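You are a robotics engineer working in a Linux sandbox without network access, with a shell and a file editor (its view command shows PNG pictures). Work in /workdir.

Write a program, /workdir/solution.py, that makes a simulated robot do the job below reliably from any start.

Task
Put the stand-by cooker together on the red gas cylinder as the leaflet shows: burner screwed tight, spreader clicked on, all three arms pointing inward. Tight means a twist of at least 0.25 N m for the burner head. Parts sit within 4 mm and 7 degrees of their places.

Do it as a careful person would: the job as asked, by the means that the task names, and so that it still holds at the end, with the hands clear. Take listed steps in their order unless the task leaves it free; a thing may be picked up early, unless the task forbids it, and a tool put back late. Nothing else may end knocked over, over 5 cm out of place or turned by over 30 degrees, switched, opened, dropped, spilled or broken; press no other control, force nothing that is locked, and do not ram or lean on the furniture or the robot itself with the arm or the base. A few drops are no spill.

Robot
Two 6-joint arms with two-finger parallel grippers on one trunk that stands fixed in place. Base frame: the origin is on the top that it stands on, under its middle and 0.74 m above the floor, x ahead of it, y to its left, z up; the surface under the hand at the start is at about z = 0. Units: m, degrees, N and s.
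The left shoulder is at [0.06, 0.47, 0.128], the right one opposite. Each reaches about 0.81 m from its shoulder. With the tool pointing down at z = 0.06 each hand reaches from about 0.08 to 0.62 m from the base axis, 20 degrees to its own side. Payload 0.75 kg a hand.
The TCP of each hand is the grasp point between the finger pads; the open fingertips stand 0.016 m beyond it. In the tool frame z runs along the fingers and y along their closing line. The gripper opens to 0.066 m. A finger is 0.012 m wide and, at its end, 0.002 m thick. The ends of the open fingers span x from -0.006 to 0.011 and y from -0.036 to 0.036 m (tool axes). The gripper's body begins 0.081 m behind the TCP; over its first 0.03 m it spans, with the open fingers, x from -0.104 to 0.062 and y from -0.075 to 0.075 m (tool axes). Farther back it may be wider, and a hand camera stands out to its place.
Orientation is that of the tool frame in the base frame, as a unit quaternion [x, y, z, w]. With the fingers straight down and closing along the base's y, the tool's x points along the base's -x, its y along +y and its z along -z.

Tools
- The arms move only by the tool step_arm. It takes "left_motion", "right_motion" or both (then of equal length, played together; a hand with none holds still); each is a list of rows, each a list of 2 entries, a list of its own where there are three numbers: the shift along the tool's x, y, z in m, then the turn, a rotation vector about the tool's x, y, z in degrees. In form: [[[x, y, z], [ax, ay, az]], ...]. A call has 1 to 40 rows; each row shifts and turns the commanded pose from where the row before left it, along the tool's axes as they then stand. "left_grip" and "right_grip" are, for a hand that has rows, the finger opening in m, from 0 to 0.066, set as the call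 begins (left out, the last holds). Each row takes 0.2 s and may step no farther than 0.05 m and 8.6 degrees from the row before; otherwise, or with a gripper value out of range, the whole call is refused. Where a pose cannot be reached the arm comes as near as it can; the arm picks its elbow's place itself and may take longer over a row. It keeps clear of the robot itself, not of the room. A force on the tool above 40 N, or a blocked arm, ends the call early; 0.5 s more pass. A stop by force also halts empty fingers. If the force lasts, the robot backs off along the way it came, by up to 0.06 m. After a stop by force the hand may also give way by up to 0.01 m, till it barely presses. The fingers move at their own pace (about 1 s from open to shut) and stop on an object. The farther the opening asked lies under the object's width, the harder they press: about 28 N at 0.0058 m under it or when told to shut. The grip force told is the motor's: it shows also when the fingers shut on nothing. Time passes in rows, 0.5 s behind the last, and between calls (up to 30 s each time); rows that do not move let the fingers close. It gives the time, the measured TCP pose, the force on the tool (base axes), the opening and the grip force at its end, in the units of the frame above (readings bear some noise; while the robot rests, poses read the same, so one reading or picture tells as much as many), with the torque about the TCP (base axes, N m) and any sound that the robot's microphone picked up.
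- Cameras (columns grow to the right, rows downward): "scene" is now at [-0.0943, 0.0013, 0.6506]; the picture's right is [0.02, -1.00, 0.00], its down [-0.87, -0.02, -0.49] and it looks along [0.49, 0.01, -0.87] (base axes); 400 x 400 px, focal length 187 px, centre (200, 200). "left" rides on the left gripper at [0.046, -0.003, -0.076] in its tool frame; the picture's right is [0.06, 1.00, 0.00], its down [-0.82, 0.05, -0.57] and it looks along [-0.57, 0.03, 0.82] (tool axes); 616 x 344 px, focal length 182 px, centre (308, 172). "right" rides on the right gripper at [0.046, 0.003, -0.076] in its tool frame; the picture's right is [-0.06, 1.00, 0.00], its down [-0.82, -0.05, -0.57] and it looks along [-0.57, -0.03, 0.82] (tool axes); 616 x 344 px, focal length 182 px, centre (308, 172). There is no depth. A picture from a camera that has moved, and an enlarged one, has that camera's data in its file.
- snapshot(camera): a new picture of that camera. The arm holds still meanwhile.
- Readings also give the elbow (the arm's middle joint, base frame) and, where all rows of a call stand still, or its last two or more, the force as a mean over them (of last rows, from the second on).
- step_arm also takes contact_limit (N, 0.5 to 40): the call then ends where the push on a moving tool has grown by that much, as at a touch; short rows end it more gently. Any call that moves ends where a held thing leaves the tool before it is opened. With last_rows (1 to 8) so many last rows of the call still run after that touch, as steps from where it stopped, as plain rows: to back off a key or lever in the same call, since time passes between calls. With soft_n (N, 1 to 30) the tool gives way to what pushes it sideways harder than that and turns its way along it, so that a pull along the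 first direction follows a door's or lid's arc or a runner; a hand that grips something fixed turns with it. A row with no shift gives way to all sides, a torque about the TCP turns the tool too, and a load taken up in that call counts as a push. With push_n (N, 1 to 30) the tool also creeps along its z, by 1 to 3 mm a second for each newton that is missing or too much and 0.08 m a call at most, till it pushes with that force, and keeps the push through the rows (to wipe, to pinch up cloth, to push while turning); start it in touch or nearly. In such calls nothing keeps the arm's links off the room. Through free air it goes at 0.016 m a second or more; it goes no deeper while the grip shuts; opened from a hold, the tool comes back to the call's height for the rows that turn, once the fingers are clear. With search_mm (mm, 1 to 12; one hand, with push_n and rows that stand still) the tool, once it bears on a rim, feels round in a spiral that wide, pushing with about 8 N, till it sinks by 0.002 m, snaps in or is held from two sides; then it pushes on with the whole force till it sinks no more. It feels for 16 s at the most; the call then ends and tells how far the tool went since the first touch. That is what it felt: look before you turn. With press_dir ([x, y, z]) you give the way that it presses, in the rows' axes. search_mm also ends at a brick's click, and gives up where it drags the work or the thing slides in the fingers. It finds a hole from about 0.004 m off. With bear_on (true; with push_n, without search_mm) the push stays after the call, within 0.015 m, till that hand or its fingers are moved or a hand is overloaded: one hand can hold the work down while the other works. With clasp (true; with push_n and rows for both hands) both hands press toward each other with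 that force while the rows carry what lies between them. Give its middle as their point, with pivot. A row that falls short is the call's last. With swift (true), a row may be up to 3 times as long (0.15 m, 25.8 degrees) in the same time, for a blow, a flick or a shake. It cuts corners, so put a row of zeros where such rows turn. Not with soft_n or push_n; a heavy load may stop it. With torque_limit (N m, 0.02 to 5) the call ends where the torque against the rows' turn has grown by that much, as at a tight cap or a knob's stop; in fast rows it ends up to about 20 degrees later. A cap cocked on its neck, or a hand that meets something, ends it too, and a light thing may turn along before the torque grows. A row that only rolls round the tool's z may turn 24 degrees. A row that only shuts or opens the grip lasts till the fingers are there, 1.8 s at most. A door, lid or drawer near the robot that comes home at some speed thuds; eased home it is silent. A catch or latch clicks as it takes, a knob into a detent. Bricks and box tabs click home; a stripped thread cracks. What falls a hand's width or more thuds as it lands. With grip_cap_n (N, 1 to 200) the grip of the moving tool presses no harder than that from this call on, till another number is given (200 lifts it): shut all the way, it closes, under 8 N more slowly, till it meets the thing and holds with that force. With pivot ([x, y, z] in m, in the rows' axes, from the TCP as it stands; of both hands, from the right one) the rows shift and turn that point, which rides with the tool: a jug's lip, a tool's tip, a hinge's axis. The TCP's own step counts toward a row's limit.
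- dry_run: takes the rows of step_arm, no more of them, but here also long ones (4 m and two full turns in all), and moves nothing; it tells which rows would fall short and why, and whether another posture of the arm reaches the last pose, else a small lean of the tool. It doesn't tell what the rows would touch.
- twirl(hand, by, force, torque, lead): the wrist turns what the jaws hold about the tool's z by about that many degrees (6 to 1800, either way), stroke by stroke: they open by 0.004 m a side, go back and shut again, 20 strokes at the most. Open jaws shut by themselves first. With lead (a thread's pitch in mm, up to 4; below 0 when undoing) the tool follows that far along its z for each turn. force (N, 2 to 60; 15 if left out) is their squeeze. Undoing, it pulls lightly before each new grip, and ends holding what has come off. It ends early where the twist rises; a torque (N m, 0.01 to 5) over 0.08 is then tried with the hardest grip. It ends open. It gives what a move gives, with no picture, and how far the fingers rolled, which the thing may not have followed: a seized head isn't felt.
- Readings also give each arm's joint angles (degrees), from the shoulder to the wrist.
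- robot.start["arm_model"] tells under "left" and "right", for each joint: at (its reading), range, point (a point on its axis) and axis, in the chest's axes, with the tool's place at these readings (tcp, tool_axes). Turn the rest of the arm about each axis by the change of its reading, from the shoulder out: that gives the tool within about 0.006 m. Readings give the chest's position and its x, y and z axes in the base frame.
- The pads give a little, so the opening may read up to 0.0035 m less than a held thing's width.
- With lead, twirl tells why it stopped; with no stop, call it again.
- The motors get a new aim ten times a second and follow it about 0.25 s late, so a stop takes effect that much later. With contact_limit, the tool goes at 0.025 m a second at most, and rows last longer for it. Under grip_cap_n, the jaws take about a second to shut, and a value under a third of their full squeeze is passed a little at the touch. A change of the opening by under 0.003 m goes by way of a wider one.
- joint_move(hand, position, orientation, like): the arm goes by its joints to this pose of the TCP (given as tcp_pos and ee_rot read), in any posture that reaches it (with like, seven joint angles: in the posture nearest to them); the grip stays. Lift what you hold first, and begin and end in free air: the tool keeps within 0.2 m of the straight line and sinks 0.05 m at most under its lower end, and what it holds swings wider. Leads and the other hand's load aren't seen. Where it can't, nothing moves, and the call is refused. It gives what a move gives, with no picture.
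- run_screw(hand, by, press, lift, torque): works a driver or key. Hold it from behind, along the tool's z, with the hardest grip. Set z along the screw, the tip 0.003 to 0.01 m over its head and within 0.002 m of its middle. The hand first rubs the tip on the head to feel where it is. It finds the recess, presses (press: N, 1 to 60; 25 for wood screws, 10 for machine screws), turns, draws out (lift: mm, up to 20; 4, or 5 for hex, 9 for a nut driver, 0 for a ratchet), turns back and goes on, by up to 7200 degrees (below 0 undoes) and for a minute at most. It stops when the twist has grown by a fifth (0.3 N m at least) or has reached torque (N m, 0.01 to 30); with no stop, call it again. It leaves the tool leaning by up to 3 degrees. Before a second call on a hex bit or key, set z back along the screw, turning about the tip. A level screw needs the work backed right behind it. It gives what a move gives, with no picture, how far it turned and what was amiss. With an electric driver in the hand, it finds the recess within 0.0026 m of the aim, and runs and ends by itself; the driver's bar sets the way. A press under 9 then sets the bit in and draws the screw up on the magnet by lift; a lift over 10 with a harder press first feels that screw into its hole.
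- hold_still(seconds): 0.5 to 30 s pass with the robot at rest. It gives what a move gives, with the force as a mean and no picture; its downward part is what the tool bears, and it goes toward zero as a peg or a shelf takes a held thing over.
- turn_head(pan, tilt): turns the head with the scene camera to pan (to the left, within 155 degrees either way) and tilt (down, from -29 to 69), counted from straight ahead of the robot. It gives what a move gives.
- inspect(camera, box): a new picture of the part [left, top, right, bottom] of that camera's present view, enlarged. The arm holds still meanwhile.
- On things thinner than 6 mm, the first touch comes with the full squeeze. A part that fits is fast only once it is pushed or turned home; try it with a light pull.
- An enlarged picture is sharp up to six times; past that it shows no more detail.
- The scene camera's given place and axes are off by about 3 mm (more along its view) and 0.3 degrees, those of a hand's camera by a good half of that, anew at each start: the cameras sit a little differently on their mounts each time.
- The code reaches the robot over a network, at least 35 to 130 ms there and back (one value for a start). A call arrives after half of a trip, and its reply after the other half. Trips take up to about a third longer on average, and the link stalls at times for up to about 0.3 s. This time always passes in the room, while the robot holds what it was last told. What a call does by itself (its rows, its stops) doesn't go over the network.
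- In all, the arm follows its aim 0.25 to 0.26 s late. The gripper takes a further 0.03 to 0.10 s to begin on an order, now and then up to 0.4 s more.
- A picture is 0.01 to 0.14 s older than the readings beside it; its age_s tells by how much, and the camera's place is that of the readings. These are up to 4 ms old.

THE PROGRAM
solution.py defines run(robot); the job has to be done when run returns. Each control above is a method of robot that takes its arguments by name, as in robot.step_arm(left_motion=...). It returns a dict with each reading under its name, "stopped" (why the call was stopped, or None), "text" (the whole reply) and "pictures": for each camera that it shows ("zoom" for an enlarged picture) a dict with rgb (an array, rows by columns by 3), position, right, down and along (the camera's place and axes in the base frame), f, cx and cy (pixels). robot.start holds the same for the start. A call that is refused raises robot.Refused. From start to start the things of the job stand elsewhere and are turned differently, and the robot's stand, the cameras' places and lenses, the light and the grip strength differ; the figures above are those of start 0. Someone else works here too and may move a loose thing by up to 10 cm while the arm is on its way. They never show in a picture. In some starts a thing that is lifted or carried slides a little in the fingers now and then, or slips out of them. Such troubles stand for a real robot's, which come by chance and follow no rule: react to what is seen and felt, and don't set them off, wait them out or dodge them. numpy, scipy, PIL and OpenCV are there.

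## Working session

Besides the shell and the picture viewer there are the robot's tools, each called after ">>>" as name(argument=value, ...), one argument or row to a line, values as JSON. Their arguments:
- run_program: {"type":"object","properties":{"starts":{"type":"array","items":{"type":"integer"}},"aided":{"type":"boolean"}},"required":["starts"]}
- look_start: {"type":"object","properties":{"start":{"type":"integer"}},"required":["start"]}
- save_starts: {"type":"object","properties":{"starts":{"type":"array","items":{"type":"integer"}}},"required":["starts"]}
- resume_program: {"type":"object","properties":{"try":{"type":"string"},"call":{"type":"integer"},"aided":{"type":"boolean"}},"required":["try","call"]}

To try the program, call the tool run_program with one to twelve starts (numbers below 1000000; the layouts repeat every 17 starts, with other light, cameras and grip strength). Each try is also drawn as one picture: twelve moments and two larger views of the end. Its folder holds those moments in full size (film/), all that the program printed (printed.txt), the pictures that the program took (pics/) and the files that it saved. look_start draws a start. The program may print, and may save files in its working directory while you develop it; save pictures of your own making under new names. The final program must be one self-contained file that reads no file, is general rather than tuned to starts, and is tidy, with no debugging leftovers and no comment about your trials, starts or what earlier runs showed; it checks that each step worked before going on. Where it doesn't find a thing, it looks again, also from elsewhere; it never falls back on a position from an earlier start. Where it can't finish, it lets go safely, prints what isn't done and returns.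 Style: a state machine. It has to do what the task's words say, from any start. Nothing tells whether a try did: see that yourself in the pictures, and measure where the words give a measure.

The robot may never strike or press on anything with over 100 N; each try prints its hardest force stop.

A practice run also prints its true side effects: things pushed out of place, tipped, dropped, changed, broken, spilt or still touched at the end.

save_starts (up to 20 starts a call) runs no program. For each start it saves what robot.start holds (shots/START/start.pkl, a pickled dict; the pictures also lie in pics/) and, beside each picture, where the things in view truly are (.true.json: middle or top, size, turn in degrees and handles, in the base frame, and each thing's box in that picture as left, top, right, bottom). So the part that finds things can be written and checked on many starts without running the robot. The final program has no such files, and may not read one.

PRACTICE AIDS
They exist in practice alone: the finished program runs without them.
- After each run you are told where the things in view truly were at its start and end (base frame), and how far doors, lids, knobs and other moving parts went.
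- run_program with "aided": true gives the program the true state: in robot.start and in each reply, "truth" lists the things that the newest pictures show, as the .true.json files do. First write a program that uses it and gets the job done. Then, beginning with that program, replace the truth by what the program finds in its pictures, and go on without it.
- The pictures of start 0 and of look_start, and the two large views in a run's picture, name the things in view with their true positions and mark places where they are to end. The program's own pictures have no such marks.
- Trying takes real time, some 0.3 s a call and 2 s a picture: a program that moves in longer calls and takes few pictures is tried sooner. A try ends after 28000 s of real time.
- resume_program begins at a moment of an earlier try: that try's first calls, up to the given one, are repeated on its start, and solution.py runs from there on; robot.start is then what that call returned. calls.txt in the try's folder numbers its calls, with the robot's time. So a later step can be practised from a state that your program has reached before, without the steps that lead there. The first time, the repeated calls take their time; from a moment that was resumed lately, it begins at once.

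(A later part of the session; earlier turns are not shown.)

```bash
cd /workdir/dev; cat p40_fit.py p50_kin.py
```

```text
# ---------------------------------------------------------------------------- fitting shapes to pictures

class Body:
    """Something with an uncertain pose T in the frame of its parent; doubt is in mm and degrees."""

    def __init__(self, shape, T, doubt=None, parent=None):
        self.shape, self.parent = shape, parent
        self.expect(T, doubt)

    def expect(self, T, doubt=None):
        self.T, self.prior = T.copy(), T.copy()
        self.doubt = None
        if doubt is not None:
            shifts, turns = (np.maximum(np.ones(3) * d, 1e-3) for d in doubt)
            self.doubt = np.r_[shifts * MM, turns * DEG]
        return self

    def place(self, T, parent=...):
        """Puts the body at a pose in the base frame, if told so with a new parent."""
        if parent is not ...:
            self.parent = parent
        self.expect(T if self.parent is None else inv(self.parent.world) @ T)

    @property
    def world(self):
        return self.T if self.parent is None else self.parent.world @ self.T

    @property
    def chain(self):
        return [self] + ([] if self.parent is None else self.parent.chain)

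    @property
    def surprise(self):
        """The pose's departure from the expected one, in standard deviations."""
        D = inv(self.prior) @ self.T
        return np.r_[D[:3, 3], rotvec(D)] / self.doubt


def camera_pose(picture):
    T = pose(picture['position'])
    T[:3, :3] = Rotation.from_matrix(np.stack([picture[k] for k in ('right', 'down', 'along')], 1)).as_matrix()
    return T


def sample(image, pixels):
    """The image's values at pixel positions of any shape."""
    flat = (pixels.reshape(-1, 2) - 0.5).astype(np.float32)
    padded = np.vstack([flat, np.zeros((-len(flat) % 256, 2), np.float32)]).reshape(-1, 256, 2)
    values = cv2.remap(image, padded, None, cv2.INTER_LINEAR, borderMode=cv2.BORDER_CONSTANT)
    return values.reshape(len(padded) * 256, -1)[:len(flat)].reshape(pixels.shape[:-1] + (-1,))


class View:
    """A picture, and the body that carried its camera."""

    def __init__(self, picture, carrier, mount):
        self.rgb, self.f = picture['rgb'], picture['f']
        self.centre = np.array([picture['cx'], picture['cy']])
        self.size = np.array(self.rgb.shape[1::-1])
        self.carrier, self.mount = carrier, mount
        self._slopes = {}

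    @property
    def camera(self):
        return self.carrier.world @ self.mount

    def reduced(self, scale):
        rgb = cv2.resize(self.rgb, None, fx=scale, fy=scale, interpolation=cv2.INTER_AREA)
        cx, cy = self.centre * scale
        return View(dict(rgb=rgb, f=self.f * scale, cx=cx, cy=cy), self.carrier, self.mount)

    def pixels(self, local):
        return self.centre + self.f * local[..., :2] / np.maximum(local[..., 2:], 1e-3)

    def project(self, points):
        return self.pixels(apply(inv(self.camera), points))

    def holds(self, pixels, border=3):
        return ((pixels > border) & (pixels < self.size - border)).all(-1)

    def on_plane(self, pixels, height):
        """Where the sight lines through pixels meet a level plane."""
        C = self.camera
        rays = np.concatenate([(pixels - self.centre) / self.f, np.ones_like(pixels[..., :1])], -1) @ C[:3, :3].T
        return C[:3, 3] + rays * (height - C[2, 3]) / np.minimum(rays[..., 2:], -1e-3)

    def contrast(self, pixels, normals, tones, blur=1.0):
        """How clear an edge with these normals is at these pixels: (0 to 1, steepness)."""
        if blur not in self._slopes:
            smooth = cv2.GaussianBlur(self.rgb.astype(np.float32), (0, 0), blur)
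            self._slopes[blur] = (cv2.Sobel(smooth, -1, 1, 0, scale=blur / 8), cv2.Sobel(smooth, -1, 0, 1, scale=blur / 8),
                                  cv2.GaussianBlur(smooth.mean(2), (0, 0), 2 * blur))
        gx, gy, light = (sample(image, pixels) for image in self._slopes[blur])
        nx, ny = normals[..., :1].astype(np.float32), normals[..., 1:].astype(np.float32)
        across = gx * nx + gy * ny
        steep = np.sqrt(dot(across, across))
        along = gx * ny - gy * nx
        clear = np.maximum(steep - 1.5 * np.sqrt(dot(along, along)) - 0.4, 0) / (light[..., 0] + 30)
        agrees = np.clip(1 - 2 * dot(across, tones.astype(np.float32)) / (steep + 1e-6), 0.3, 1)
        return agrees * clear / (clear + 0.03), steep

    def outline(self, body, others=(), border=-40):
        """The rows of a body's outline that this camera sees, with other bodies in the way."""
        to_camera = inv(self.camera)
        rows = body.shape.outline(apply(inv(body.world), self.camera[:3, 3]))
        local = apply(to_camera @ body.world, rows[:, :3])
        seen = (local[:, 2] > 0.01) & self.holds(self.pixels(local), border)
        for other in {body, *others}:
            if other.shape is not None and seen.any():
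                seen[seen] = ~hidden(local[seen], apply(to_camera @ other.world, other.shape.triangles))
        return rows[seen]

    def bared(self, body, others):
        """The share of a body's outline that other bodies don't hide."""
        return len(self.outline(body, others)) / max(len(self.outline(body)), 1)

    def marks(self, T, rows):
        """Pixels, pixel normals and depths of outline rows when their body is at T."""
        T = inv(self.camera) @ T
        local = apply(T, rows[:, :3])
        return self.pixels(local), unit((rows[:, 3:6] @ T[:3, :3].T)[:, :2]), local[:, 2]

    def edges_near(self, pixels, normals, tones, reach):
        """Up to four edges across each mark: their offsets along its normal and their clearness."""
        stride = max(1.0, reach / 12)
        offsets = np.arange(-np.ceil(reach / stride) - 1, np.ceil(reach / stride) + 2) * stride
        clear, steep = self.contrast(pixels[:, None] + offsets[:, None] * normals[:, None], normals[:, None],
                                     tones[:, None], 1.0 if stride < 1.6 else 2.0)
        before, here, after = steep[:, :-2], steep[:, 1:-1], steep[:, 2:]
        clear = clear[:, 1:-1] * (here > before) * (here >= after) * self.holds(pixels)[:, None]
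        peaks = offsets[1:-1] + stride * np.clip((after - before) / (2 * (2 * here - before - after) + 1e-6), -1, 1)
        best = np.argsort(-clear * np.exp(-(peaks / reach) ** 2), axis=1)[:, :4]
        return np.take_along_axis(peaks, best, 1), np.take_along_axis(clear, best, 1)

    def match(self, body, others=(), enough=50):
        """The share of a body's visible outline that lies on edges; too few marks count for less."""
        rows = self.outline(body, others)
        pixels, normals, depth = self.marks(body.world, rows)
        weights = rows[:, 9] * self.holds(pixels)
        if weights.sum() < 5:
            return 0.0
        width = np.hypot(0.9, 0.5 * MM * self.f / depth)[:, None]
        offsets, clear = self.edges_near(pixels, normals, rows[:, 6:9], max(3.0, 2 * width.max()))
        return (np.minimum(2 * clear, 1) * np.exp(-0.5 * (offsets / width) ** 2)).max(1) @ weights / max(weights.sum(), enough)

    def tint(self, hue):
        """How well each pixel has a hue."""
        red, green, blue = np.moveaxis(np.log(cv2.GaussianBlur(self.rgb, (0, 0), 1).astype(np.float32) + 8), 2, 0)
        return np.prod([np.clip(0.5 + np.minimum(value - low, high - value) / 0.12, 0, 1)
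                        for value, (low, high) in zip((red - green, green - blue), hue)], axis=0)

    def cover(self, body, nearer_than=np.inf):
        """The pixels that a body covers."""
        mask, local = np.zeros(self.rgb.shape[:2], np.uint8), apply(inv(self.camera) @ body.world, body.shape.triangles)
        depths = local[:, :, 2]
        for triangle in self.pixels(local[(depths.min(1) > 0.005) & (depths.max(1) < nearer_than)]).astype(np.int32):
            cv2.fillConvexPoly(mask, triangle, 1)
        return mask

    def likeness(self, body, others=()):
        """The match of a body's outline, weighed by how its hue stands out from what is round it."""
        match = self.match(body, others)
        if not body.shape.hue or not match:
            return match
        depth = apply(inv(self.camera) @ body.world, body.shape.middle)[2]
        inside = self.cover(body)
        away = cv2.distanceTransform(1 - inside, cv2.DIST_L2, 3) * depth / self.f
        outside = (away > 2 * MM) & (away < 10 * MM)
        for other in others:
            inside = inside & (1 - self.cover(other, depth))
            outside = outside & (1 - self.cover(other))
        tint = self.tint(body.shape.hue)
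        within, without = ((tint * mask).sum() / (mask.sum() + 20) for mask in (inside, outside))
        return match * (0.5 + 0.7 * min(within / 0.75, 1) - 0.4 * without)


def fit(sightings, others=(), spreads=(4, 2, 1, 0.5), trust=1.0):
    """Moves the uncertain bodies and camera carriers till outlines lie on edges.

    sightings are (view, body) pairs; spreads tell, round by round, how far off (mm) an edge may be."""
    free = list(dict.fromkeys(b for view, body in sightings for b in body.chain + view.carrier.chain if b.doubt is not None))
    others = [*others, *(body for _, body in sightings)]
    for spread in spreads:
        found = []
        for view, body in sightings:
            rows = view.outline(body, others)
            if len(rows) < 5:
                continue
            pixels, normals, depth = view.marks(body.world, rows)
            scale = MM * view.f / depth
            width = np.hypot(0.8, spread * scale)
            offsets, clear = view.edges_near(pixels, normals, rows[:, 6:9], max(3.0, 2.5 * np.median(width)))
            found.append((view, body, rows, normals, dot(pixels, normals)[:, None] + offsets, clear, width, np.hypot(1.0, 0.3 * scale)))
        for _ in range(4):
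            doubts = np.concatenate([b.doubt for b in free])
            H, g = np.diag(doubts ** -2.0), -np.concatenate([b.surprise for b in free]) / doubts
            for view, body, rows, normals, targets, clear, width, noise in found:
                C, points = view.camera, apply(body.world, rows[:, :3])
                local = apply(inv(C), points)
                misses = targets - dot(view.pixels(local), normals)[:, None]
                votes = clear * np.exp(-0.5 * (misses / width[:, None]) ** 2)
                votes /= votes.sum(1, keepdims=True) + 0.2
                slope = np.c_[normals, -dot(normals, local[:, :2]) / local[:, 2]] * view.f / local[:, 2:] @ C[:3, :3].T
                J = np.zeros((len(rows), len(g)))
                for k, b in enumerate(free):
                    sign = (b in body.chain) - (b in view.carrier.chain)
                    if sign:
                        W = b.world
                        J[:, 6 * k:6 * k + 6] = sign * np.c_[slope @ W[:3, :3], np.cross(points - W[:3, 3], slope) @ W[:3, :3]]
                weights = trust * rows[:, 9] / (noise * np.maximum(noise, width))
                H += J.T @ (J * (weights * votes.sum(1))[:, None])
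                g += J.T @ (weights * dot(votes, misses))
            step = np.linalg.solve(H, g).reshape(-1, 6)
            for b, d in zip(free, step):
                b.T = b.T @ pose(d[:3], d[3:])


# ---------------------------------------------------------------------------- searching in pictures

class Sieve:
    """A reduced picture's edges, sorted by their direction, for trying an outline at very many poses."""

    WAYS = 16

    def __init__(self, view, pixels_apart):
        self.view, self.maps = view.reduced(min(1.0, 2.0 / pixels_apart)), {}

    def _map(self, tone):
        if tone not in self.maps:
            pixels = np.moveaxis(np.indices(self.view.size), 0, -1) + 0.5
            ways = np.arange(self.WAYS) * 2 * np.pi / self.WAYS
            clear = np.array([self.view.contrast(pixels, np.array([np.cos(a), np.sin(a)]), np.array(tone))[0] for a in ways])
            clutter = cv2.GaussianBlur(clear.mean(0), (0, 0), 4)
            self.maps[tone] = np.pad(clear - clutter, ((0, 0), (1, 1), (1, 1)))
        return self.maps[tone]

    def scores(self, T, rows, shifts, marks=80):
        """How well outline rows lie on edges when their body, at T, is shifted by each of some shifts."""
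        rows = rows[np.linspace(0, len(rows) - 1, min(marks, len(rows))).astype(int)]
        to_camera = inv(self.view.camera)
        normals = self.view.marks(T, rows)[1]
        ways = np.round(np.arctan2(normals[:, 1], normals[:, 0]) / (2 * np.pi) * self.WAYS).astype(int) % self.WAYS
        points, shifts = apply(to_camera @ T, rows[:, :3]), shifts @ to_camera[:3, :3].T
        scale = self.view.f / np.maximum(points[:, 2:] + shifts[:, 2], 0.01)
        u, v = (np.clip((points[:, k, None] + shifts[:, k]) * scale + self.view.centre[k] + 1, 0, self.view.size[k] + 1).astype(int)
                for k in (0, 1))
        return sum(row[9] * self._map(tuple(row[6:9]))[ways[i], u[i], v[i]] for i, row in enumerate(rows)) / rows[:, 9].sum()


def leaders(scores, places, apart, count):
    """Indices of the best scores whose places lie apart."""
    chosen, scores = [], np.array(scores)
    while len(chosen) < count and scores.max() > 0:
        chosen.append(scores.argmax())
        scores[np.linalg.norm(places - places[chosen[-1]], axis=1) < apart] = 0
    return chosen


def grid(*ranges):
    """All combinations of values within +-reach at a step, for (reach, step) pairs."""
    values = [np.arange(-round(reach / step), round(reach / step) + 1) * step for reach, step in ranges]
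    return np.stack(np.meshgrid(*values), -1).reshape(-1, len(ranges))


def sweep(view, shape, poses, shifts, step, doubt, others=(), count=6, level=False):
    """Tries a shape at some poses, each shifted by each of the shifts (a step apart).

    Gives the best few as (likeness, fitted body), the best first.  With level, the doubt's mm are along the base's axes."""
    local = apply(inv(view.camera) @ pose(apply(poses[0], shape.middle)), shifts)
    wide = np.ptp(shifts, axis=0).max() > 0.2
    if wide:
        seen = (local[:, 2] > 0.02) & view.holds(view.pixels(local), -10)
        shifts, local = shifts[seen], local[seen]
    if not len(shifts):
        return []
    depth = max(np.median(local[:, 2]), 0.06)
    sieve = Sieve(view, step * view.f / depth)
    scores = np.zeros((len(poses), len(shifts)))
    cells = np.unique(np.round(wide * (shifts - shifts.mean(0)) / (0.4 * depth)), axis=0, return_inverse=True)[1].ravel()
    for cell in range(cells.max() + 1):
        middle = shifts[cells == cell].mean(0)
        for k, T in enumerate(poses):
            rows = view.outline(Body(shape, pose(middle) @ T), () if wide else others, -400 if wide else -40)
            if len(rows) > 10:
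                scores[k, cells == cell] = sieve.scores(pose(middle) @ T, rows, shifts[cells == cell] - middle)
    if shape.hue and wide:
        tint = cv2.GaussianBlur(sieve.view.tint(shape.hue), (0, 0), 0.01 * sieve.view.f / depth)
        scores *= 0.4 + sample(tint, sieve.view.pixels(local))[:, 0]
    k, i = np.unravel_index(np.argsort(-scores, axis=None)[:4000], scores.shape)
    marks = np.array([apply(T, shape.middle + np.diag(shape.corners.max(0) - shape.middle)) for T in poses])[k] + shifts[i, None]
    results = []
    for j in leaders(scores[k, i], marks.reshape(len(k), -1), 5 * step, count):
        T = pose(shifts[i[j]]) @ poses[k[j]]
        body = Body(shape, T, (np.sqrt(np.square(doubt[0]) @ T[:3, :3] ** 2), doubt[1]) if level else doubt)
        fit([(view, body)], others, (0.7 * step / MM, 0.4 * step / MM, 0.2 * step / MM))
        results.append((view.likeness(body, others), body))
    return sorted(results, key=lambda result: -result[0])


def orient(view, body, others=(), reach=8.0):
    """Finds how a hand's camera is truly turned, to within reach degrees, from a body that it sees."""
    hand, C, rows = view.carrier, view.camera, view.outline(body, others)
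    if len(rows) < 20:
        return 0.0
    sight = C @ aligning(UP, apply(inv(C) @ body.world, rows[:, :3].mean(0)))
    swings = grid((reach, 0.8), (reach, 0.8), (0.6 * reach, 1.6))
    turned = [sight @ pose(rotvec=swing * DEG) @ inv(sight) for swing in swings]
    sieve = Sieve(view, 0.8 * DEG * view.f)
    scores = [sieve.scores(T @ body.world, rows, np.zeros((1, 3)))[0] for T in turned]
    start, doubt, body.doubt, results = hand.T, body.doubt, None, []
    for i in leaders(scores, swings * [1, 1, 0.5], 1.6, 4):
        hand.T = inv(turned[i]) @ start
        fit([(view, body)], others, (5, 3, 2, 1.5, 1, 0.5))
        results.append((view.match(body, others), hand.T))
    body.doubt = doubt
    score, hand.T = max(results, key=lambda result: result[0], default=(0.0, start))
    return score
# ---------------------------------------------------------------------------- arm kinematics

def turns(axis, degrees):
    """Rotation matrices about one axis for an array of angles."""
    c, s = np.cos(np.asarray(degrees) * DEG), np.sin(np.asarray(degrees) * DEG)
    k = 'xyz'.index(axis)
    i, j = (k + 1) % 3, (k + 2) % 3
    R = np.zeros(c.shape + (3, 3))
    R[..., k, k], R[..., i, i], R[..., j, j], R[..., j, i], R[..., i, j] = 1, c, c, s, -s
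    return R


def downward(yaw=0.0, lean=0.0):
    """Fingers down, the camera's back toward the heading yaw; a lean swings the fingertips that way."""
    return turn('z', yaw) @ turn('y', 180 - lean)


class Linkage:
    """One arm's six joints (degrees): waist, shoulder, elbow, forearm roll, wrist pitch, wrist roll."""

    def __init__(self, model, chest):
        points = np.array(model['point'])
        self.limits = np.array(model['range'])[[0, 1, 3, 4, 5, 6]]
        self.shoulder = points[1] + chest
        self.side = np.sign(model['axis'][0][2])
        upper = points[3] - points[1]
        self.upper, self.fore = np.linalg.norm(upper), np.linalg.norm(points[5] - points[3])
        self.tool = np.linalg.norm(model['tcp'] - points[5])
        self.crook = angle(upper, UP) * np.sign(model['at'][1] + 11) - model['at'][1]

    def links(self, q):
        """Elbow, wrist and tool pose for joint angles (or for rows of them)."""
        q = np.moveaxis(np.asarray(q, float), -1, 0)
        waist = turns('z', self.side * q[0])
        elbow = self.shoulder + (waist @ turns('y', q[1] + self.crook))[..., 2] * self.upper
        forearm = waist @ turns('y', q[1] + q[2] - 90)
        wrist = elbow + forearm[..., 0] * self.fore
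        T = np.zeros(q[0].shape + (4, 4))
        T[..., :3, :3] = forearm @ turns('x', self.side * q[3]) @ turns('y', q[4]) @ turns('x', self.side * q[5]) @ turns('y', 90)
        T[..., :3, 3], T[..., 3, 3] = wrist + T[..., :3, 2] * self.tool, 1
        return elbow, wrist, T

    def forward(self, q):
        return self.links(q)[2]

    def inverse(self, T):
        """Joint angles (elbow up, wrist bent down) for tool poses; out of reach, the elbow gets under its limit."""
        d = T[..., :3, 3] - T[..., :3, 2] * self.tool - self.shoulder
        out, far = np.hypot(d[..., 0], d[..., 1]), np.linalg.norm(d, axis=-1)
        cos = (far ** 2 - self.upper ** 2 - self.fore ** 2) / (2 * self.upper * self.fore)
        bend = np.arccos(np.clip(cos, -1, 1))
        waist = np.arctan2(d[..., 1], d[..., 0]) / DEG
        shoulder = (np.arctan2(out, d[..., 2]) - np.arctan2(self.fore * np.sin(bend), self.upper + self.fore * np.cos(bend))) / DEG - self.crook
        elbow = bend / DEG + self.crook
        W = np.swapaxes(turns('z', waist) @ turns('y', shoulder + elbow - 90), -1, -2) @ T[..., :3, :3] @ turns('y', -90)
        return np.stack([self.side * waist, shoulder, elbow - 1000 * np.maximum(cos - 1, 0),
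                         self.side * np.arctan2(W[..., 1, 0], -W[..., 2, 0]) / DEG, np.arccos(np.clip(W[..., 0, 0], -1, 1)) / DEG,
                         self.side * np.arctan2(W[..., 0, 1], W[..., 0, 2]) / DEG], -1)
```

```bash
cd /workdir/dev; cat p60_hand.py p70_plan.py
```

```text
# ---------------------------------------------------------------------------- the hands

class Setback(Exception):
    """A step did not go as it should; remedy names the state that deals with it."""

    remedy = 'recover'


def zoom_box(pixels, size, margin=6):
    """The part of a picture, of the picture's proportions, that takes in these pixels."""
    low, high = np.clip(pixels.min(0) - margin, 0, size), np.clip(pixels.max(0) + margin, 0, size)
    span = size * np.clip(((high - low) / size).max(), 1 / 6, 1)
    corner = np.clip((low + high - span) / 2, 0, size - span)
    return [int(round(v)) for v in (*corner, *(corner + span))]


class HeadCamera:
    """The camera on the pole."""

    def __init__(self, robot):
        self.robot, self.body, self.whole = robot, Body(Shape(), np.eye(4)), None

    def face(self, pan, tilt):
        self.robot.turn_head(pan=pan, tilt=tilt)
        self.body.place(np.eye(4))
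        picture = self.robot.snapshot(camera='scene')['pictures']['scene']
        self.whole = View(picture, self.body, camera_pose(picture))

    def correct(self, thing):
        """Shifts the camera along its view, with a thing that it has found, till that stands on the table."""
        along = self.whole.camera[:3, 2]
        change = pose(-along * thing.T[2, 3] / along[2])
        self.body.place(change @ self.body.T)
        thing.place(change @ thing.T)

    def view(self, points):
        box = zoom_box(self.whole.project(points), self.whole.size)
        picture = self.robot.inspect(camera='scene', box=box)['pictures']['zoom']
        return View(picture, self.body, camera_pose(picture))


class Hand:
    """One arm with its gripper and camera.  Poses are true ones; joint angles are as they are read."""

    TRIM_DOUBT = np.array([1.5, 1.0, 1.0, 2.5, 2.0, 3.5, 1.0, 1.0, 2.0, 8.0, 8.0, 1.5])
    PARK = np.array([5.0, -37, 102, 0, 114, 5])
    STRETCHED = 24  # the least bend of the elbow
    STUCK = 0.06  # a joint isn't asked to move by fewer degrees
    LAGS = np.array([[-0.1, -1.7, -0.75, -0.25, -0.3, -0.2], [0.2, -0.4, 0.3, 0.25, 0.3, 0.2]])  # aim less reading, going down and up
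    LAG_DOUBT = np.array([0.3, 1.0, 0.7, 0.5, 0.5, 0.4])

    def __init__(self, robot, name):
        self.robot, self.name, self.reply = robot, name, robot.start
        self.linkage = Linkage(robot.start['arm_model'][name], robot.start['chest position'])
        self.trim = np.zeros(12)  # joint offsets (degrees), shifts of tool and base (mm)
        self.lags = self.LAGS.copy()
        self.aim, self.adrift, self.parked, self.snapped = self.reading, True, False, False
        self.picture = robot.start['pictures'][name]
        self.mount = self.read_mount = inv(self.reading) @ camera_pose(self.picture)
        self.body = Body(None, self.pose)

    def value(self, key):
        return self.reply[f'{self.name}_{key}']

    @property
    def reading(self):
        return pose(self.value('tcp_pos'), Rotation.from_quat(self.value('ee_rot')).as_rotvec())

    @property
    def joints(self):
        return self.linkage.inverse(self.reading)

    @property
    def pose(self):
        return self.pose_at(self.joints)

    @property
    def twist(self):
        """The torque with which the wrist turns what it holds."""
        return -np.dot(self.value('moment'), self.pose[:3, 2])

    def pose_at(self, q, trim=None):
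        trim = self.trim if trim is None else trim
        return pose(trim[9:] * MM) @ self.linkage.forward(q + trim[:6]) @ pose(trim[6:9] * MM)

    def joints_for(self, T):
        return self.linkage.inverse(pose(-self.trim[9:] * MM) @ T @ pose(-self.trim[6:9] * MM)) - self.trim[:6]

    def joints_near(self, T):
        """Joint angles for a tool pose; if that lies too far out, the tool leans about its TCP till it is in reach."""
        axis = unit(np.cross(T[:3, 2], T[:3, 3] - self.linkage.shoulder))
        q = self.joints_for(np.array([about(T[:3, 3], pose(rotvec=axis * a * DEG)) @ T for a in np.arange(0, 25, 0.5)]))
        return q[np.argmax(np.minimum(q[:, 2], self.STRETCHED))]

    def balls_at(self, q, balls):
        """Where the forearm and some balls that ride on the tool are, for rows of joint angles."""
        elbow, wrist, T = self.linkage.links(q + self.trim[:6])
        riders = (balls[:, :3] + self.trim[6:9] * MM) @ np.swapaxes(T[..., :3, :3], -1, -2) + T[..., None, :3, 3]
        forearm = wrist[..., None, :] + np.linspace(0.12, 1, 7)[:, None] * (elbow - wrist)[..., None, :]
        centres = np.concatenate([riders, forearm], -2) + self.trim[9:] * MM
        radii = np.broadcast_to(np.r_[balls[:, 3], np.full(7, 0.036)][:, None], centres.shape[:-1] + (1,))
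        return np.concatenate([centres, radii], -1)

    # ---- seeing

    def view(self, points=None):
        """A new picture, enlarged round the points if some are given."""
        if points is None:
            picture = self.robot.snapshot(camera=self.name)['pictures'][self.name]
        else:
            whole = View(self.picture, self.body, self.mount)
            box = zoom_box(whole.project(points), whole.size)
            picture = self.robot.inspect(camera=self.name, box=box)['pictures']['zoom']
        self.body.shape = make_fingers(self.value('width'))
        return View(picture, self.body, self.mount)

    def calibrate(self, looks, body):
        """Learns how the hand truly stands from (view, joint angles) pairs that show a body and the open fingers.

        Gives the worst miss (mm) that remains."""
        fingers = Body(self.body.shape, np.eye(4), (2, 0.1))
        for view, _ in looks:
            view.carrier, view.mount = Body(None, np.eye(4)), self.read_mount
        fit([(view, fingers) for view, _ in looks], spreads=(3, 2, 1.5, 1, 0.5, 0.3))
        self.mount = inv(fingers.T) @ self.read_mount
        fixes, centre, self.trim = [], apply(body.T, body.shape.middle), 0 * self.trim

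        def misses(trim, pairs):
            errors = [self.pose_at(q, trim) @ inv(T) for q, T in pairs]
            return np.ravel([np.r_[(apply(E, centre) - centre) / MM, rotvec(E) / DEG / 0.3] for E in errors])

        def solve(pairs):
            trim = least_squares(lambda t: np.r_[t / self.TRIM_DOUBT, misses(t, pairs)], self.trim).x
            return np.abs(misses(trim, pairs)).max(), trim

        for view, q in looks:
            view.carrier, view.mount = Body(fingers.shape, self.pose_at(q), (10, 4)), self.mount
            if orient(view, body, [view.carrier]) > 0.45:
                fixes.append((q, view.carrier.T))
                self.trim = solve(fixes)[1]
        miss, trim = solve(fixes) if len(fixes) > 2 else (np.inf, 0 * self.trim)
        if miss > 3 and len(fixes) > 3:
            miss, trim = min(map(solve, itertools.combinations(fixes, 3)), key=lambda result: result[0])
        self.trim = trim
        self.body.T = self.pose
        return miss

    # ---- moving

    def call(self, control, **arguments):
        self.reply = getattr(self.robot, control)(**arguments)
        self.body.T = self.pose
        self.snapped |= bool(re.search('heard.*(snap|click)', self.reply['text']))
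        return self.reply['stopped']

    def play(self, aims, grip=None, **options):
        """Commands these poses, a row each; tells why the arm stopped early, if it did."""
        rows = []
        for T in aims:
            count = int(max(np.array(gap(self.aim, T)) / (0.048, 8.4))) + 1
            for k in range(count):
                D = inv(self.aim) @ between(self.aim, T, 1 / (count - k))
                rows.append([D[:3, 3].tolist(), (rotvec(D) / DEG).tolist()])
                self.aim = self.aim @ pose(D[:3, 3], rotvec(D))
        if grip is not None:
            options[f'{self.name}_grip'] = grip
        for first in range(0, len(rows), 40):
            stopped = self.call('step_arm', **{f'{self.name}_motion': rows[first:first + 40]}, **options)
            if stopped or 'push_n' in options:
                self.aim, self.adrift = self.led(self.joints) if stopped else self.reading, True
                return stopped
        return None

    def rest(self, rows=3, **options):
        return self.play([self.aim] * rows, **options)

    def grip(self, width):
        self.rest(1, grip=width)
        return self.value('width')

    def resync(self):
        """Sets the commanded pose outright, as it isn't known exactly after a touch."""
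        self.call('joint_move', hand=self.name, position=self.aim[:3, 3].tolist(), like=list(self.value('joint angles')),
                  orientation=Rotation.from_matrix(self.aim[:3, :3]).as_quat().tolist())
        self.adrift = False

    def load(self, q):
        """By how much each joint's lag is to be scaled: the shoulder's grows with the reach."""
        reach = np.linalg.norm((self.linkage.links(q)[1] - self.linkage.shoulder)[:2])
        return np.array([1, max(reach / 0.4, 0.3), 1, 1, 1, 1])

    def led(self, q, way=0):
        """The aim that takes the joints to some angles, each coming down (-1), up (1) or from either side."""
        return self.linkage.forward(q + self.load(q) * (self.lags.mean(0) + way * (self.lags[1] - self.lags[0]) / 2))

    def glide(self, route, stride, pause=1, learn=False, **options):
        """Moves evenly along joint waypoints, leading each joint by the lag that its friction causes."""
        before = self.joints
        route = np.array([before, *route])
        fine = np.vstack([before, *(np.linspace(a, b, 21)[1:] for a, b in zip(route, route[1:]))])
        tools = self.linkage.forward(fine)
        turned = Rotation.from_matrix(np.swapaxes(tools[:-1, :3, :3], 1, 2) @ tools[1:, :3, :3]).magnitude() / DEG
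        shifted = np.linalg.norm(np.diff(tools[:, :3, 3], axis=0), axis=1)
        effort = np.r_[0, np.cumsum(np.maximum(shifted / stride, turned / 7.0) + 1e-9)]
        count = int(np.ceil(effort[-1])) + 1
        paces = np.cumsum(np.r_[0.5, np.ones(count - 2), 0.5]) * effort[-1] / (count - 1)
        aims, stuck, way = [], before, np.zeros(6)
        for q in np.array([np.interp(paces, effort, column) for column in fine.T]).T:
            moves = np.abs(q - stuck) > self.STUCK
            way, stuck = np.where(moves, np.sign(q - stuck), way), np.where(moves, q, stuck)
            aims.append(self.led(q, way))
        self.parked = False
        stopped = self.play(aims + aims[-1:] * pause, **options)
        if learn and not stopped:
            after, goal = self.joints, route[-1]
            for j in np.nonzero(way)[0]:
                side, moved = int(way[j] > 0), abs(after[j] - before[j]) > 0.05
                change = goal[j] - after[j] if moved else way[j] * np.clip(abs(goal[j] - after[j]), 0.12, 0.4)
                self.lags[side, j] += 0.5 * change
            self.lags = np.clip(self.lags, self.LAGS - self.LAG_DOUBT, self.LAGS + self.LAG_DOUBT)
        return stopped

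    def follow(self, route, stride=0.035, pause=3, **options):
        stopped = self.glide(route, stride, pause, learn=True, **options)
        if stopped:
            raise Setback(f'the {self.name} hand was stopped: {stopped}')

    def trace(self, poses):
        """Joint waypoints through some poses, as far as the joints' limits allow."""
        q = np.unwrap([self.joints, *map(self.joints_near, poses)], period=360, axis=0)[1:]
        return np.clip(q, *(self.linkage.limits + [3, -3]).T)

    def straight(self, T):
        return self.trace([between(self.pose, T, share) for share in (0.25, 0.5, 0.75, 1)])

    def line(self, T, stride=0.008):
        self.follow(self.straight(T), stride)
        if gap(self.pose, T)[0] > 0.014:
            raise Setback(f'the {self.name} hand is held up')

    def slopes(self, point):
        """How far a degree of each joint moves a point of the tool."""
        q = self.joints
        return (self.pose_at(q + 0.1 * np.eye(6)) - self.pose_at(q))[:, :3] @ np.r_[point, 1] / 0.1

    def centre(self, point, target, within, tries=6):
        """Brings a point of the tool over a target, mostly by the joints that stick the least."""
        for _ in range(tries):
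            miss = target - apply(self.pose, point)
            level = abs(miss[2]) < 1.5 * MM
            if level and np.linalg.norm(miss[:2]) < within:
                return
            ease, axes = ([1, 0, 0.1, 0.8, 1.5, 0], 2) if level else ([1, 0.5, 0.1, 0.8, 1.5, 0], 3)
            change = ease * (np.linalg.pinv(self.slopes(point).T[:axes] * ease, 0.02) @ miss[:axes])
            self.follow([self.joints + change], 0.004, pause=2)

    def dip(self, point, depth):
        """Lowers a point of the tool by the shoulder alone, so that no other joint breaks loose."""
        first = self.linkage.inverse(self.aim)
        last = first.copy()
        last[1] = self.joints[1] - depth / self.slopes(point)[1, 2] + self.lags[1, 1] * self.load(first)[1]
        stopped = self.play(self.linkage.forward(np.vstack([np.linspace(first, last, 6)[1:], last, last])))
        if stopped:
            raise Setback(f'the {self.name} hand was stopped: {stopped}')


# ---------------------------------------------------------------------------- finding a way

class Room:
    """What a hand has to keep clear of: bodies, and a floor that stands for all low things."""

    FAR, FLOOR = 0.05, 0.045

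    def __init__(self, bodies, floor=FLOOR):
        self.floor = floor
        self.blocks = [(body.world @ T, *sizes) for body in bodies for T, *sizes in body.shape.blocks]

    def clearance(self, balls):
        """The least distance to anything, for each set of balls."""
        flat = balls.reshape(-1, 4)
        least = np.minimum(flat[:, 2] - self.floor, self.FAR + flat[:, 3])
        x, y = np.ascontiguousarray(flat[:, :2].T)
        for T, half, r, wall in self.blocks:
            reach = np.abs(T[:2, :3]) @ (half + [r, r, 0]) + self.FAR + 0.036
            near = np.nonzero((np.abs(x - T[0, 3]) < reach[0]) & (np.abs(y - T[1, 3]) < reach[1]))[0]
            a, b, c = (np.abs(apply(inv(T), flat[near, :3])) - half).T
            side = np.hypot(np.maximum(a, 0), np.maximum(b, 0)) + np.minimum(np.maximum(a, b), 0) - r
            side = np.maximum(side, -side - wall)
            distance = np.hypot(np.maximum(side, 0), np.maximum(c, 0)) + np.minimum(np.maximum(side, c), 0)
            least[near] = np.minimum(least[near], distance)
        return (least - flat[:, 3]).reshape(balls.shape[:-1]).min(-1)


def strain(q):
    """How ill a posture suits fine work: 0 for a good one, infinite past the joints' limits."""
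    shoulder, elbow, roll, pitch, spin = (q[..., j] for j in range(1, 6))
    excess = [(65 - elbow) / 18, (pitch - 112) / 8, (35 - pitch) / 10, (np.abs(roll) - 65) / 25, (np.abs(spin) - 150) / 15]
    allowed = ((elbow > Hand.STRETCHED) & (elbow < 150) & (shoulder > -75) & (shoulder < 85) & (pitch > 12) & (pitch < 123)
               & (np.abs(roll) < 125) & (np.abs(spin) < 171))
    return np.where(allowed, (np.maximum(excess, 0) ** 2).sum(0), np.inf)


def crowding(clearance, wanted=0.016):
    """The cost of working so near to other things."""
    return np.where(clearance > 2.5 * MM, (np.maximum(wanted - clearance, 0) / 0.006) ** 2, np.inf)


def stooping(balls):
    """The cost of bringing more than the fingers down among the low things, for each set of balls."""
    height = np.where(balls[..., 3] > 0, balls[..., 2] - balls[..., 3], np.inf).min(-1)
    return np.minimum(crowding(height - Room.FLOOR), 30 + crowding(height - 0.008))


def find_route(start, goal, clearance, margin=0.02):
    """Joint waypoints from start to goal that keep a margin, or as much of it as the ends allow."""
    weights = np.array([8, 8, 6, 3, 3, 1.5]) * MM  # about how far a degree moves the hand

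    def length(a, b):
        return np.linalg.norm((a - b) * weights, axis=-1)

    ends = clearance(np.array([start, goal]))

    def free(a, b):
        q = np.linspace(a, b, int(length(a, b) / 0.015) + 2)
        needed = np.minimum(np.minimum(ends[0] + 0.15 * length(q, start), ends[1] + 0.15 * length(q, goal)) - 3 * MM, margin)
        return (clearance(q) >= needed).all()

    if free(start, goal):
        return [goal]
    dice = np.random.default_rng(0)
    for spread in (0.5, 1.0, 1.5, 2.0):
        shares = np.clip(dice.uniform(-0.3, 1.3, (160, 1)), 0, 1)
        vias = start + shares * (goal - start) + spread * (dice.normal(size=(160, 6)) * [8, 10, 12, 8, 12, 10] - [0, 14, 0, 0, 0, 0])
        vias = vias[np.isfinite(strain(vias))]
        vias = vias[clearance(vias) > margin]
        firsts = [v for v in vias[np.argsort(length(vias, start))[:40]] if free(start, v)]
        lasts = [v for v in vias[np.argsort(length(vias, goal))[:40]] if free(v, goal)]
        pairs = sorted(itertools.product(firsts, lasts), key=lambda p: length(start, p[0]) + length(*p) + length(p[1], goal))
        for a, b in pairs[:60]:
            if free(a, b):
                return [a, b, goal]
    raise Setback('no free way was found')


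def looking(point, distance, yaw, lean):
    """A tool pose whose camera has a point at this distance, in the clear beyond the fingertips."""
    return pose(point) @ downward(yaw, lean) @ shift(0.24 * distance - 0.046, 0, 0.076 - distance)
```

```bash
cd /workdir/dev; cat p80_scene.py
```

```text
# ---------------------------------------------------------------------------- the things of the job

RELAY = 25  # the cost of laying a part down on its way, to take it anew


def spun(T, step, span=360):
    return [turn('z', a) @ T for a in range(0, span, step)]


def around(reach, step, rise=0.0):
    """Shifts across the table, and up and down by a rise."""
    return grid((reach, step), (reach, step), (rise, 2 * step))


class Thing(Body):
    """Something to be found.

    rests are the poses in which it may stand or lie at the origin; sway (degrees) and heave (mm) tell how
    far it may seem to be off them.  It is sought in steps of step over the region (middle, half sides);
    the likeness sure will do if there is no better one, and one that is higher by lead ends the search."""

    name, make, rests, sway, heave, step = '', None, [np.eye(4)], (0.3, 0.3, 3), 0, 0.005
    region, sure, lead = ((0.35, 0.08), (0.34, 0.45)), 0.5, 0.0
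    strayed = False  # whether it has been lost from a hand or from its place

    def __init__(self, T=np.eye(4), parent=None):
        super().__init__(type(self).make(), T, parent=parent)
        self.known = False

    @property
    def located(self):
        """Whether it is known where this is, or what it sits on; a thing in a hand doesn't count."""
        return getattr(self.chain[-1], 'known', False)

    @property
    def in_the_way(self):
        """Whether to keep clear of it: a big thing that has been lost may well be about where it was."""
        return self.located or isinstance(self.chain[-1], (Cylinder, Holder)) and self.chain[-1].strayed

    @property
    def resting(self):
        """The pose to be expected, without the lean and height that a hand's errors lend it."""
        top = apply(self.T, [0, 0, 0.14])
        return shift(*top[:2]) @ turn('z', heading(self.T[:3, 0]))

    @property
    def stances(self):
        """The poses that a close look has to try."""
        return [self.resting]

    def rests_near(self, T):
        """Its rests, with their middles over that of a pose."""
        middle = self.shape.middle
        return [pose((apply(T, middle) - apply(R, middle)) * [1, 1, 0]) @ R for R in self.rests]

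    def credit(self, view, T):
        """How well a view agrees with a pose in what the outline doesn't tell."""
        return 1.0


class Leaflet(Thing):
    name, make, sway, step, region = 'leaflet', make_leaflet, (0.2, 0.3, 2), 0.01, ((0.54, 0.08), (0.17, 0.3))
    rests = [turn('z', a) for a in range(-15, 16, 3)]


class Tray(Thing):
    name, make, sway, step, region = 'tray', make_tray, (0.2, 0.2, 2), 0.008, ((0.39, 0.53), (0.15, 0.2))
    rests = [turn('z', a) for a in range(-12, 13, 3)]


class Cylinder(Thing):
    name, make, heave, sure = 'cylinder', make_cylinder, 4, 0.54

    @property
    def rests(self):
        return spun(turn('z', heading(self.T[:3, 0]) - 60), 5, 120)


class Socket(Thing):
    name, make, sure = 'socket', make_socket, 0.56


class Holder(Thing):
    name, make, rests, sure = 'arm holder', make_holder, spun(np.eye(4), 8), 0.58


class Part(Thing):
    """Something to be mounted.

    grasps are (cost, tool pose) pairs, which may be turned by any of spins; those that cost RELAY or
    more serve only to lay it elsewhere.  The fingers come opened to opening, read within widths when they hold, and
    let go by opening to parting.
    entry, release and seat are the heights of its foot over the cylinder's bottom where it meets what
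    takes it, where it is let go and where it ends; play (mm, degrees) is how loosely it sits there."""

    spins, lifts, step, lead = spun(np.eye(4), 10), (0.06,), 0.004, 0.1
    grasps, opening, widths, parting = [], 0.066, (0, 0), 0.066
    entry, release, seat, play = 0, 0, 0, (0.3, 0.5)
    tall = 0.0  # how much farther than usual it reaches up between the fingers
    slide = 0.012  # how far it can slide in the fingers
    aside = 0.0  # how far it has to be held aside for the cylinder to be seen
    crown = 0.0  # the height of the top on which it can be pressed home
    pressed = False  # whether that has been tried since it was set on

    @property
    def stances(self):
        return [self.T, *self.rests_near(self.T)]

    @property
    def poised(self):
        """Its pose; if it sits loosely on something, the upright one in the middle of its play."""
        if self.parent is None:
            return self.T
        return self.parent.world @ pose(self.T[:3, 3]) @ turn('z', heading(self.T[:3, 0]))

    def settled(self, T):
        """The rest that it falls into when it is let go at a pose."""
        rests = np.concatenate(np.array(self.rests_near(T))[:, None] @ np.array(self.spins))
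        return rests[np.argmax((rests[:, :3, :3] * T[:3, :3]).sum((1, 2)))]

    def backed(self, tools, share=1.0):
        """Tool poses drawn back along the fingers till these are clear of the part, or by a share of that."""
        tools, way = tools.copy(), tools[..., :3, 2]
        tools[..., :3, 3] -= share * way * (0.05 + self.tall * way[..., 2:] ** 4)
        return tools


class Shield(Part):
    name, make, sway, sure = 'wind shield', make_shield, (1, 1, 0), 0.48
    grasps = [((lean / 20) ** 2, shift(-0.055, 0, 0.028) @ downward(90, lean) @ shift(z=-0.008)) for lean in range(-30, 31, 10)]
    opening, widths, parting, aside = 0.026, (0.0008, 0.006), 0.018, 0.09
    entry, release, seat, play = 0.178, 0.160, 0.158, ((1, 1, 0.3), 0.5)


class Head(Part):
    name, make, sway, sure = 'burner head', make_head, (5, 5, 0), 0.47
    rests = [shift(z=0.002), *spun(shift(z=0.0255) @ turn('y', 78) @ shift(z=-0.037), 12),
             *spun(shift(z=0.001) @ turn('y', 165) @ shift(z=-0.063), 30)]
    widths, pitch = (0.046, 0.054), 0.0015
    entry, release, seat, play = 0.178, 0.167, 0.160, ((0.3, 0.3, 1.5), 0.5)

    @staticmethod
    def grasp(lean):
        return shift(z=0.047) @ downward(0, lean) @ shift(z=-0.005)

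    @property
    def grasps(self):
        grasps = [(((lean - 15) / 25) ** 2 if abs(lean) < 75 else RELAY, self.grasp(lean)) for lean in range(-110, 111, 10)]
        return grasps + [(RELAY, self.grasp(135)), (2 * RELAY, self.grasp(165))]


class Spreader(Part):
    name, make, sway, sure, step = 'flame spreader', make_spreader, (8, 8, 0), 0.55, 0.003
    rests = [shift(z=0.004), shift(z=0.014) @ turn('y', 180)]
    grasps = [((lean / 20) ** 2, shift(z=0.009) @ downward(0, lean) @ shift(-0.002, 0, -0.0115 - abs(lean) * 0.08 * MM))
              for lean in range(-30, 31, 10)]
    # Upside down: by a corner of the fingertips, to be turned over; from above, to be moved to where that can be done.
    grasps += [(cost, shift(z=0.0086) @ downward(0, lean) @ shift(x * MM, 0, -0.0165))
               for cost, lean, x in ((RELAY, 135, 2.2), (3 * RELAY, 180, -2.8))]
    opening, widths, parting = 0.058, (0.034, 0.046), 0.056
    entry, release, seat, crown = 0.2235, 0.2165, 0.2165, 0.0116

    def credit(self, view, T):
        """Only its underside has a dark hole in the middle."""
        under = apply(inv(T), view.camera[:3, 3])[2] < 0
        face = apply(T, grid((0.012, MM), (0.012, MM), (0, 1)) + self.crown * UP * (not under))
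        light = cv2.GaussianBlur(sample(view.rgb, view.project(face)).mean(-1).reshape(25, 25), (0, 0), 1.2) + 5
        holed = (light / cv2.morphologyEx(light, cv2.MORPH_CLOSE, np.ones((13, 13))))[7:-7, 7:-7].min() < 0.65
        return 1.0 if holed == under else 0.6


class Arm(Part):
    name, make, sway, sure = 'pot support arm', make_arm, (1.5, 1.5, 3), 0.55
    rests = [T for side in (-90, 90) for T in spun(shift(z=0.004) @ turn('x', side) @ shift(z=-0.07), 8)]
    spins, lifts, tall, slide = [np.eye(4)], (0.012, 0.03, 0.06), 0.028, 0.045
    # By its flat sides; by its edges, clear of its bar; by the fingertips if it lies.  The camera keeps its foot in sight.
    grasps = [((height - 60) / 12 + (lean / 45) ** 2, shift(z=height * MM) @ downward(0, lean))
              for height in (60, 66, 72) for lean in (0, 10, 20, 30, 40)]
    grasps += [(1 + (lean / 45) ** 2, shift(z=height * MM) @ downward(yaw, lean) @ shift(7 * MM)) for yaw in (-90, 90)
               for height, lean in ((71, 35), (70, 42), (76, 42), (70, 50), (77, 50), (70, 57))]
    grasps += [(4, shift(z=0.054) @ downward(yaw, lean) @ shift(z=-0.013)) for yaw in (-90, 90) for lean in (58, 64, 70)]
    grasps += [(RELAY, shift(z=height * MM) @ downward(yaw, lean) @ shift(z=-0.013)) for yaw in (-90, 90)
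               for height in (40, 62, 84) for lean in (-115, -90, -65, 65, 90, 115)]
    opening, widths, parting = 0.021, (0.005, 0.0115), 0.017
    entry, release, seat, play, crown = 0.158, 0.137, 0.128, (0.4, 1), 0.115


SOCKETS = [turn('z', 120 * k) @ shift(0.075) @ turn('z', 180) for k in range(3)]
SLOTS = [shift(0, y, 0.015) @ turn('y', 1) for y in (-0.055, 0, 0.055)]


class Turned(Setback):
    """A part lies otherwise than it seemed from afar."""

    remedy = 'choose'


class Laid(Setback):
    """A part had to be laid down on its way."""

    remedy = 'survey'


class Lost(Setback):
    """A thing is not where it was."""

    def __init__(self, thing):
        super().__init__(f'the {thing.name} is not where it was')
        self.thing = thing


class Scene:
    """Where the things are, and the looks that tell."""

    TILES = [np.array(list(itertools.product((0.03, 0.62), ys, (0, 0.05)))) for ys in ((0.04, 0.5), (-0.33, 0.14))]

    def __init__(self):
        self.stand = Body(make_stand(), np.eye(4))
        self.leaflet, self.tray, self.cylinder, self.holder = Leaflet(), Tray(), Cylinder(), Holder()
        self.shield, self.head, self.spreader = Shield(), Head(), Spreader()
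        self.arms = [Arm(parent=self.holder).expect(T, Arm.play) for T in SLOTS]
        self.sockets = [Socket(T, self.cylinder) for T in SOCKETS]
        self.parts = [self.shield, self.head, self.spreader, *self.arms]
        self.things = [self.leaflet, self.cylinder, self.holder, *self.parts, *self.sockets, self.tray]
        self.mounted, self.tight, self.clicked = [], False, False

    def arm_at(self, base, T):
        return next((arm for arm in self.arms if arm.parent is base and np.linalg.norm((arm.T - T)[:2, 3]) < 0.02), None)

    def socket_at(self, place):
        return min(self.sockets, key=lambda socket: gap(socket.T, place))

    def place_of(self, part):
        """The place on the cylinder that a part has."""
        return self.socket_at(part.T).T if part in self.arms else np.eye(4)

    def lose(self, thing):
        """Notes that it is no longer known where a thing is."""
        thing.place(thing.world, None)
        thing.known, thing.strayed = False, True
        self.mounted = [part for part in self.mounted if part is not thing]

    def family(self, thing):
        """A thing and what sits on it."""
        return [other for other in self.things if thing in other.chain]

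    def others(self, thing=None):
        """The known things that are neither this one, nor on it, nor in a hand."""
        return [other for other in self.things if thing not in other.chain and other.located]

    def room(self, without=None, floor=Room.FLOOR):
        return Room([self.stand, *(thing for thing in self.things if thing.in_the_way and without not in thing.chain)], floor)

    def cast(self, view, without=()):
        """The bodies that may hide something in a view."""
        return [view.carrier, *(thing for thing in self.others() + self.held if thing not in without)]

    def whole(self, thing, members=None):
        """The shape of a thing together with what sits on it, or of some of these, in the thing's frame."""
        shape = Shape(thing.shape.hue)
        for member in members or self.family(thing):
            shape.add(member.shape, inv(thing.world) @ member.world)
        return shape

    def spot(self, thing, camera, views):
        """Seeks a thing where it last was, then all over the table in some views; tells whether it is found."""
        shape, others, room = self.whole(thing), [camera.body, *self.others(thing)], self.room(thing, floor=-1)
        doubt, found = ((4, 4, thing.heave), thing.sway), []

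        def free(places):
            return room.clearance((np.pad(places[:, :2], ((0, 0), (0, 2))) + [0, 0, 0.015, 0])[:, None]) > 0.012

        def matches(view, poses, shifts, step):
            results = sweep(view, shape, poses, shifts, step, doubt, others, level=True)
            return [(likeness * thing.credit(view, guess.T) * min(1.0, view.bared(guess, others) / 0.6), guess)
                    for likeness, guess in results if free(apply(guess.T, [shape.middle]))[0]]

        def guesses():
            if thing.known:
                yield thing.world
            (x, y), (a, b) = thing.region
            places = grid((a, thing.step), (b, thing.step), (0, 1)) + [x, y, 0]
            for view in views:
                results = matches(view, thing.rests, places[free(places)], thing.step)
                middles = np.array([apply(guess.T, shape.middle) for _, guess in results])
                for k in leaders([likeness - 0.55 * thing.sure for likeness, _ in results] or [0], middles, 0.02, 2):
                    yield results[k][1].T

        for T in guesses():
            view = camera.view(margin(apply(T, shape.corners), 0.015))
            found += matches(view, thing.rests_near(T), around(0.02, thing.step / 2), thing.step / 2)
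            if best(found)[0] > thing.sure + thing.lead:
                break
        likeness, guess = best(found)
        if likeness > thing.sure:
            thing.place(guess.T, None)
            thing.known = True
        return likeness > thing.sure

    def recall(self, part, camera):
        """Seeks a strayed part in the holder and on the cylinder; tells whether it is found."""
        berths = [(self.cylinder, np.eye(4))]
        if part in self.arms:
            berths = [(self.holder, T @ shift(z=-part.seat)) for T in SLOTS] + [(self.cylinder, T) for T in SOCKETS]
        for base, place in berths:
            if base.known and not self.arm_at(base, place):
                part.place(base.world @ place @ shift(z=part.seat), base)
                view = camera.view(margin(apply(part.world, part.shape.corners), 0.02))
                if self.fathom(view, part, place) > part.sure:
                    return True
        self.lose(part)
        return False

    def sight(self, hand, thing, reach=0.02):
        """Finds a thing again with a hand's camera, near where it was."""
        view = hand.view(margin(apply(thing.world, thing.shape.corners), reach))
        results = sweep(view, self.whole(thing), thing.stances, around(reach, 0.002, 0.008), 0.002,
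                        (3, thing.sway), self.cast(view, self.family(thing)), 8)
        likeness, guess = best((likeness * thing.credit(view, guess.T) - min(angle(guess.T[:3, 2], thing.T[:3, 2]), 25) / 600, guess)
                               for likeness, guess in results)
        if likeness < 0.45:
            raise Lost(thing)
        thing.place(guess.T)
        if thing is self.cylinder:
            self.swivel(view)

    def swivel(self, view):
        """Finds out from its sockets whether the cylinder has been turned."""
        cylinder, riders = self.cylinder, self.sockets + [arm for arm in self.arms if arm.parent is self.cylinder]
        shape, others = self.whole(cylinder, riders), self.cast(view, riders)
        poses = [cylinder.T @ turn('z', a) for a in range(-24, 25)]
        likeness, guess = best(sweep(view, shape, poses, around(MM, MM), 1.5 * MM, (0.7, (0.1, 0.1, 1)), others, 3))
        if likeness > max(Socket.sure, view.match(Body(shape, cylinder.T), others) + 0.15):
            cylinder.place(guess.T)

    @property
    def held(self):
        return [thing for thing in self.things if thing.parent not in (None, *self.things)]

    def refine(self, views, doubts, spreads=(1.2, 0.8, 0.5, 0.3)):
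        """Fits things, with what sits on them, to views from one place; gives each one's best match."""
        members = [member for thing in doubts for member in self.family(thing)]
        others = self.cast(views[0])
        for thing, doubt in doubts.items():
            thing.expect(thing.T, doubt)
        fit([(view, member) for view in views for member in members], others, spreads, trust=0.15)
        for thing in doubts:
            thing.expect(thing.T)
        return {member: max(view.match(member, others, 25) for view in views) for member in members}

    def seek(self, view, thing, frame, poses, shifts, doubt, wary=0.0):
        """Finds a thing that may have shifted; a frame on it is tried at some poses and shifts.  Gives its likeness.

        A new pose has to fit better than the old one; the more wary, the better for each mm and degree."""
        shape, others = Shape(thing.shape.hue).add(thing.shape, inv(frame)), self.cast(view, self.family(thing))
        stayed = Body(shape, thing.world @ frame, doubt)
        fit([(view, stayed)], others, (1, 0.7, 0.5, 0.3), trust=0.15)
        options = [(view.likeness(stayed, others), stayed), *sweep(view, shape, poses, shifts, MM, doubt, others, 4)]
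        odds = [likeness - 0.08 * (body is not stayed) - wary * np.dot(gap(stayed.T, body.T), (1 / MM, 1)) for likeness, body in options]
        likeness, found = options[np.argmax(odds)]
        thing.place(found.T @ inv(frame))
        return likeness

    def gauge(self, view, part, grasp):
        """Finds how a part sits in the fingers, where it may have slid or swung."""
        tool = part.world @ grasp
        across = unit(np.cross(tool[:3, 1], UP))
        down = np.cross(tool[:3, 1], across)
        shifts = (grid((0.008, MM), (part.slide / 2 + 0.004, MM)) + [0, part.slide / 2 - 0.004]) @ [across, down]
        poses = [tool @ turn('y', a) for a in range(-24, 25, 2)]
        return self.seek(view, part, grasp, poses, shifts, ((1.5, 0.4, 1.5), (0.7, 2, 0.7)), wary=0.004)

    def fathom(self, view, part, place):
        """Finds how deep a part sits in its place."""
        depth = (part.entry - part.seat) / 2
        middle = part.parent.world @ place @ shift(z=part.seat + depth)
        return self.seek(view, part, np.eye(4), [middle], grid((0.002, MM), (0.002, MM), (depth + 0.002, MM)), (1, 1))

    def hoisted(self, view, height):
        """Whether the holder has come up with an arm that was raised by some height."""
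        holder, start = self.holder, self.holder.T
        shifts = grid((0.004, MM), (0.004, MM), (height / 2, MM))
        likeness = self.seek(view, holder, np.eye(4), [shift(z=height / 2) @ start], shifts, (1.5, 1.5))
        rise = holder.T[2, 3] - start[2, 3]
        holder.place(start)
        return likeness > 0.5 and rise > 6 * MM

    def sheathed(self, view, arm):
        """Whether an arm's foot is hidden, as it is inside a socket."""
        eye = apply(inv(arm.world), view.camera[:3, 3])
        pixels = view.project(apply(arm.world, unit(eye * [1, 1, 0]) * 3 * MM + np.outer([2, 3, 4, 5], UP) * MM))
        return not view.holds(pixels).all() or sample(view.tint(GREY_HUE), pixels).mean() < 0.5

    def seated(self, part, loose):
        """Whether a part on the cylinder sits as it should, or, if it may be loose, as it should when just let go."""
        off = inv(self.place_of(part)) @ part.T
        highest = (part.release if loose and part is self.head else part.seat) + 4.5 * MM
        upright = np.linalg.norm(off[:2, 3]) < 3 * MM and angle(off[:3, 2], UP) < 6
        return upright and off[2, 3] < highest and (part is not self.spreader or self.clicked)

    def mount(self, part):
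        part.expect(self.place_of(part) @ shift(z=part.T[2, 3] if part is self.head else part.seat), part.play)
        if part not in self.mounted:
            self.mounted.append(part)


def margin(points, width):
    """Points that take in some others with a margin."""
    return np.vstack([points[::5] + width * way for way in (*np.eye(3), *-np.eye(3))])


def best(results):
    return max(results, key=lambda result: result[0], default=(0.0, None))
```

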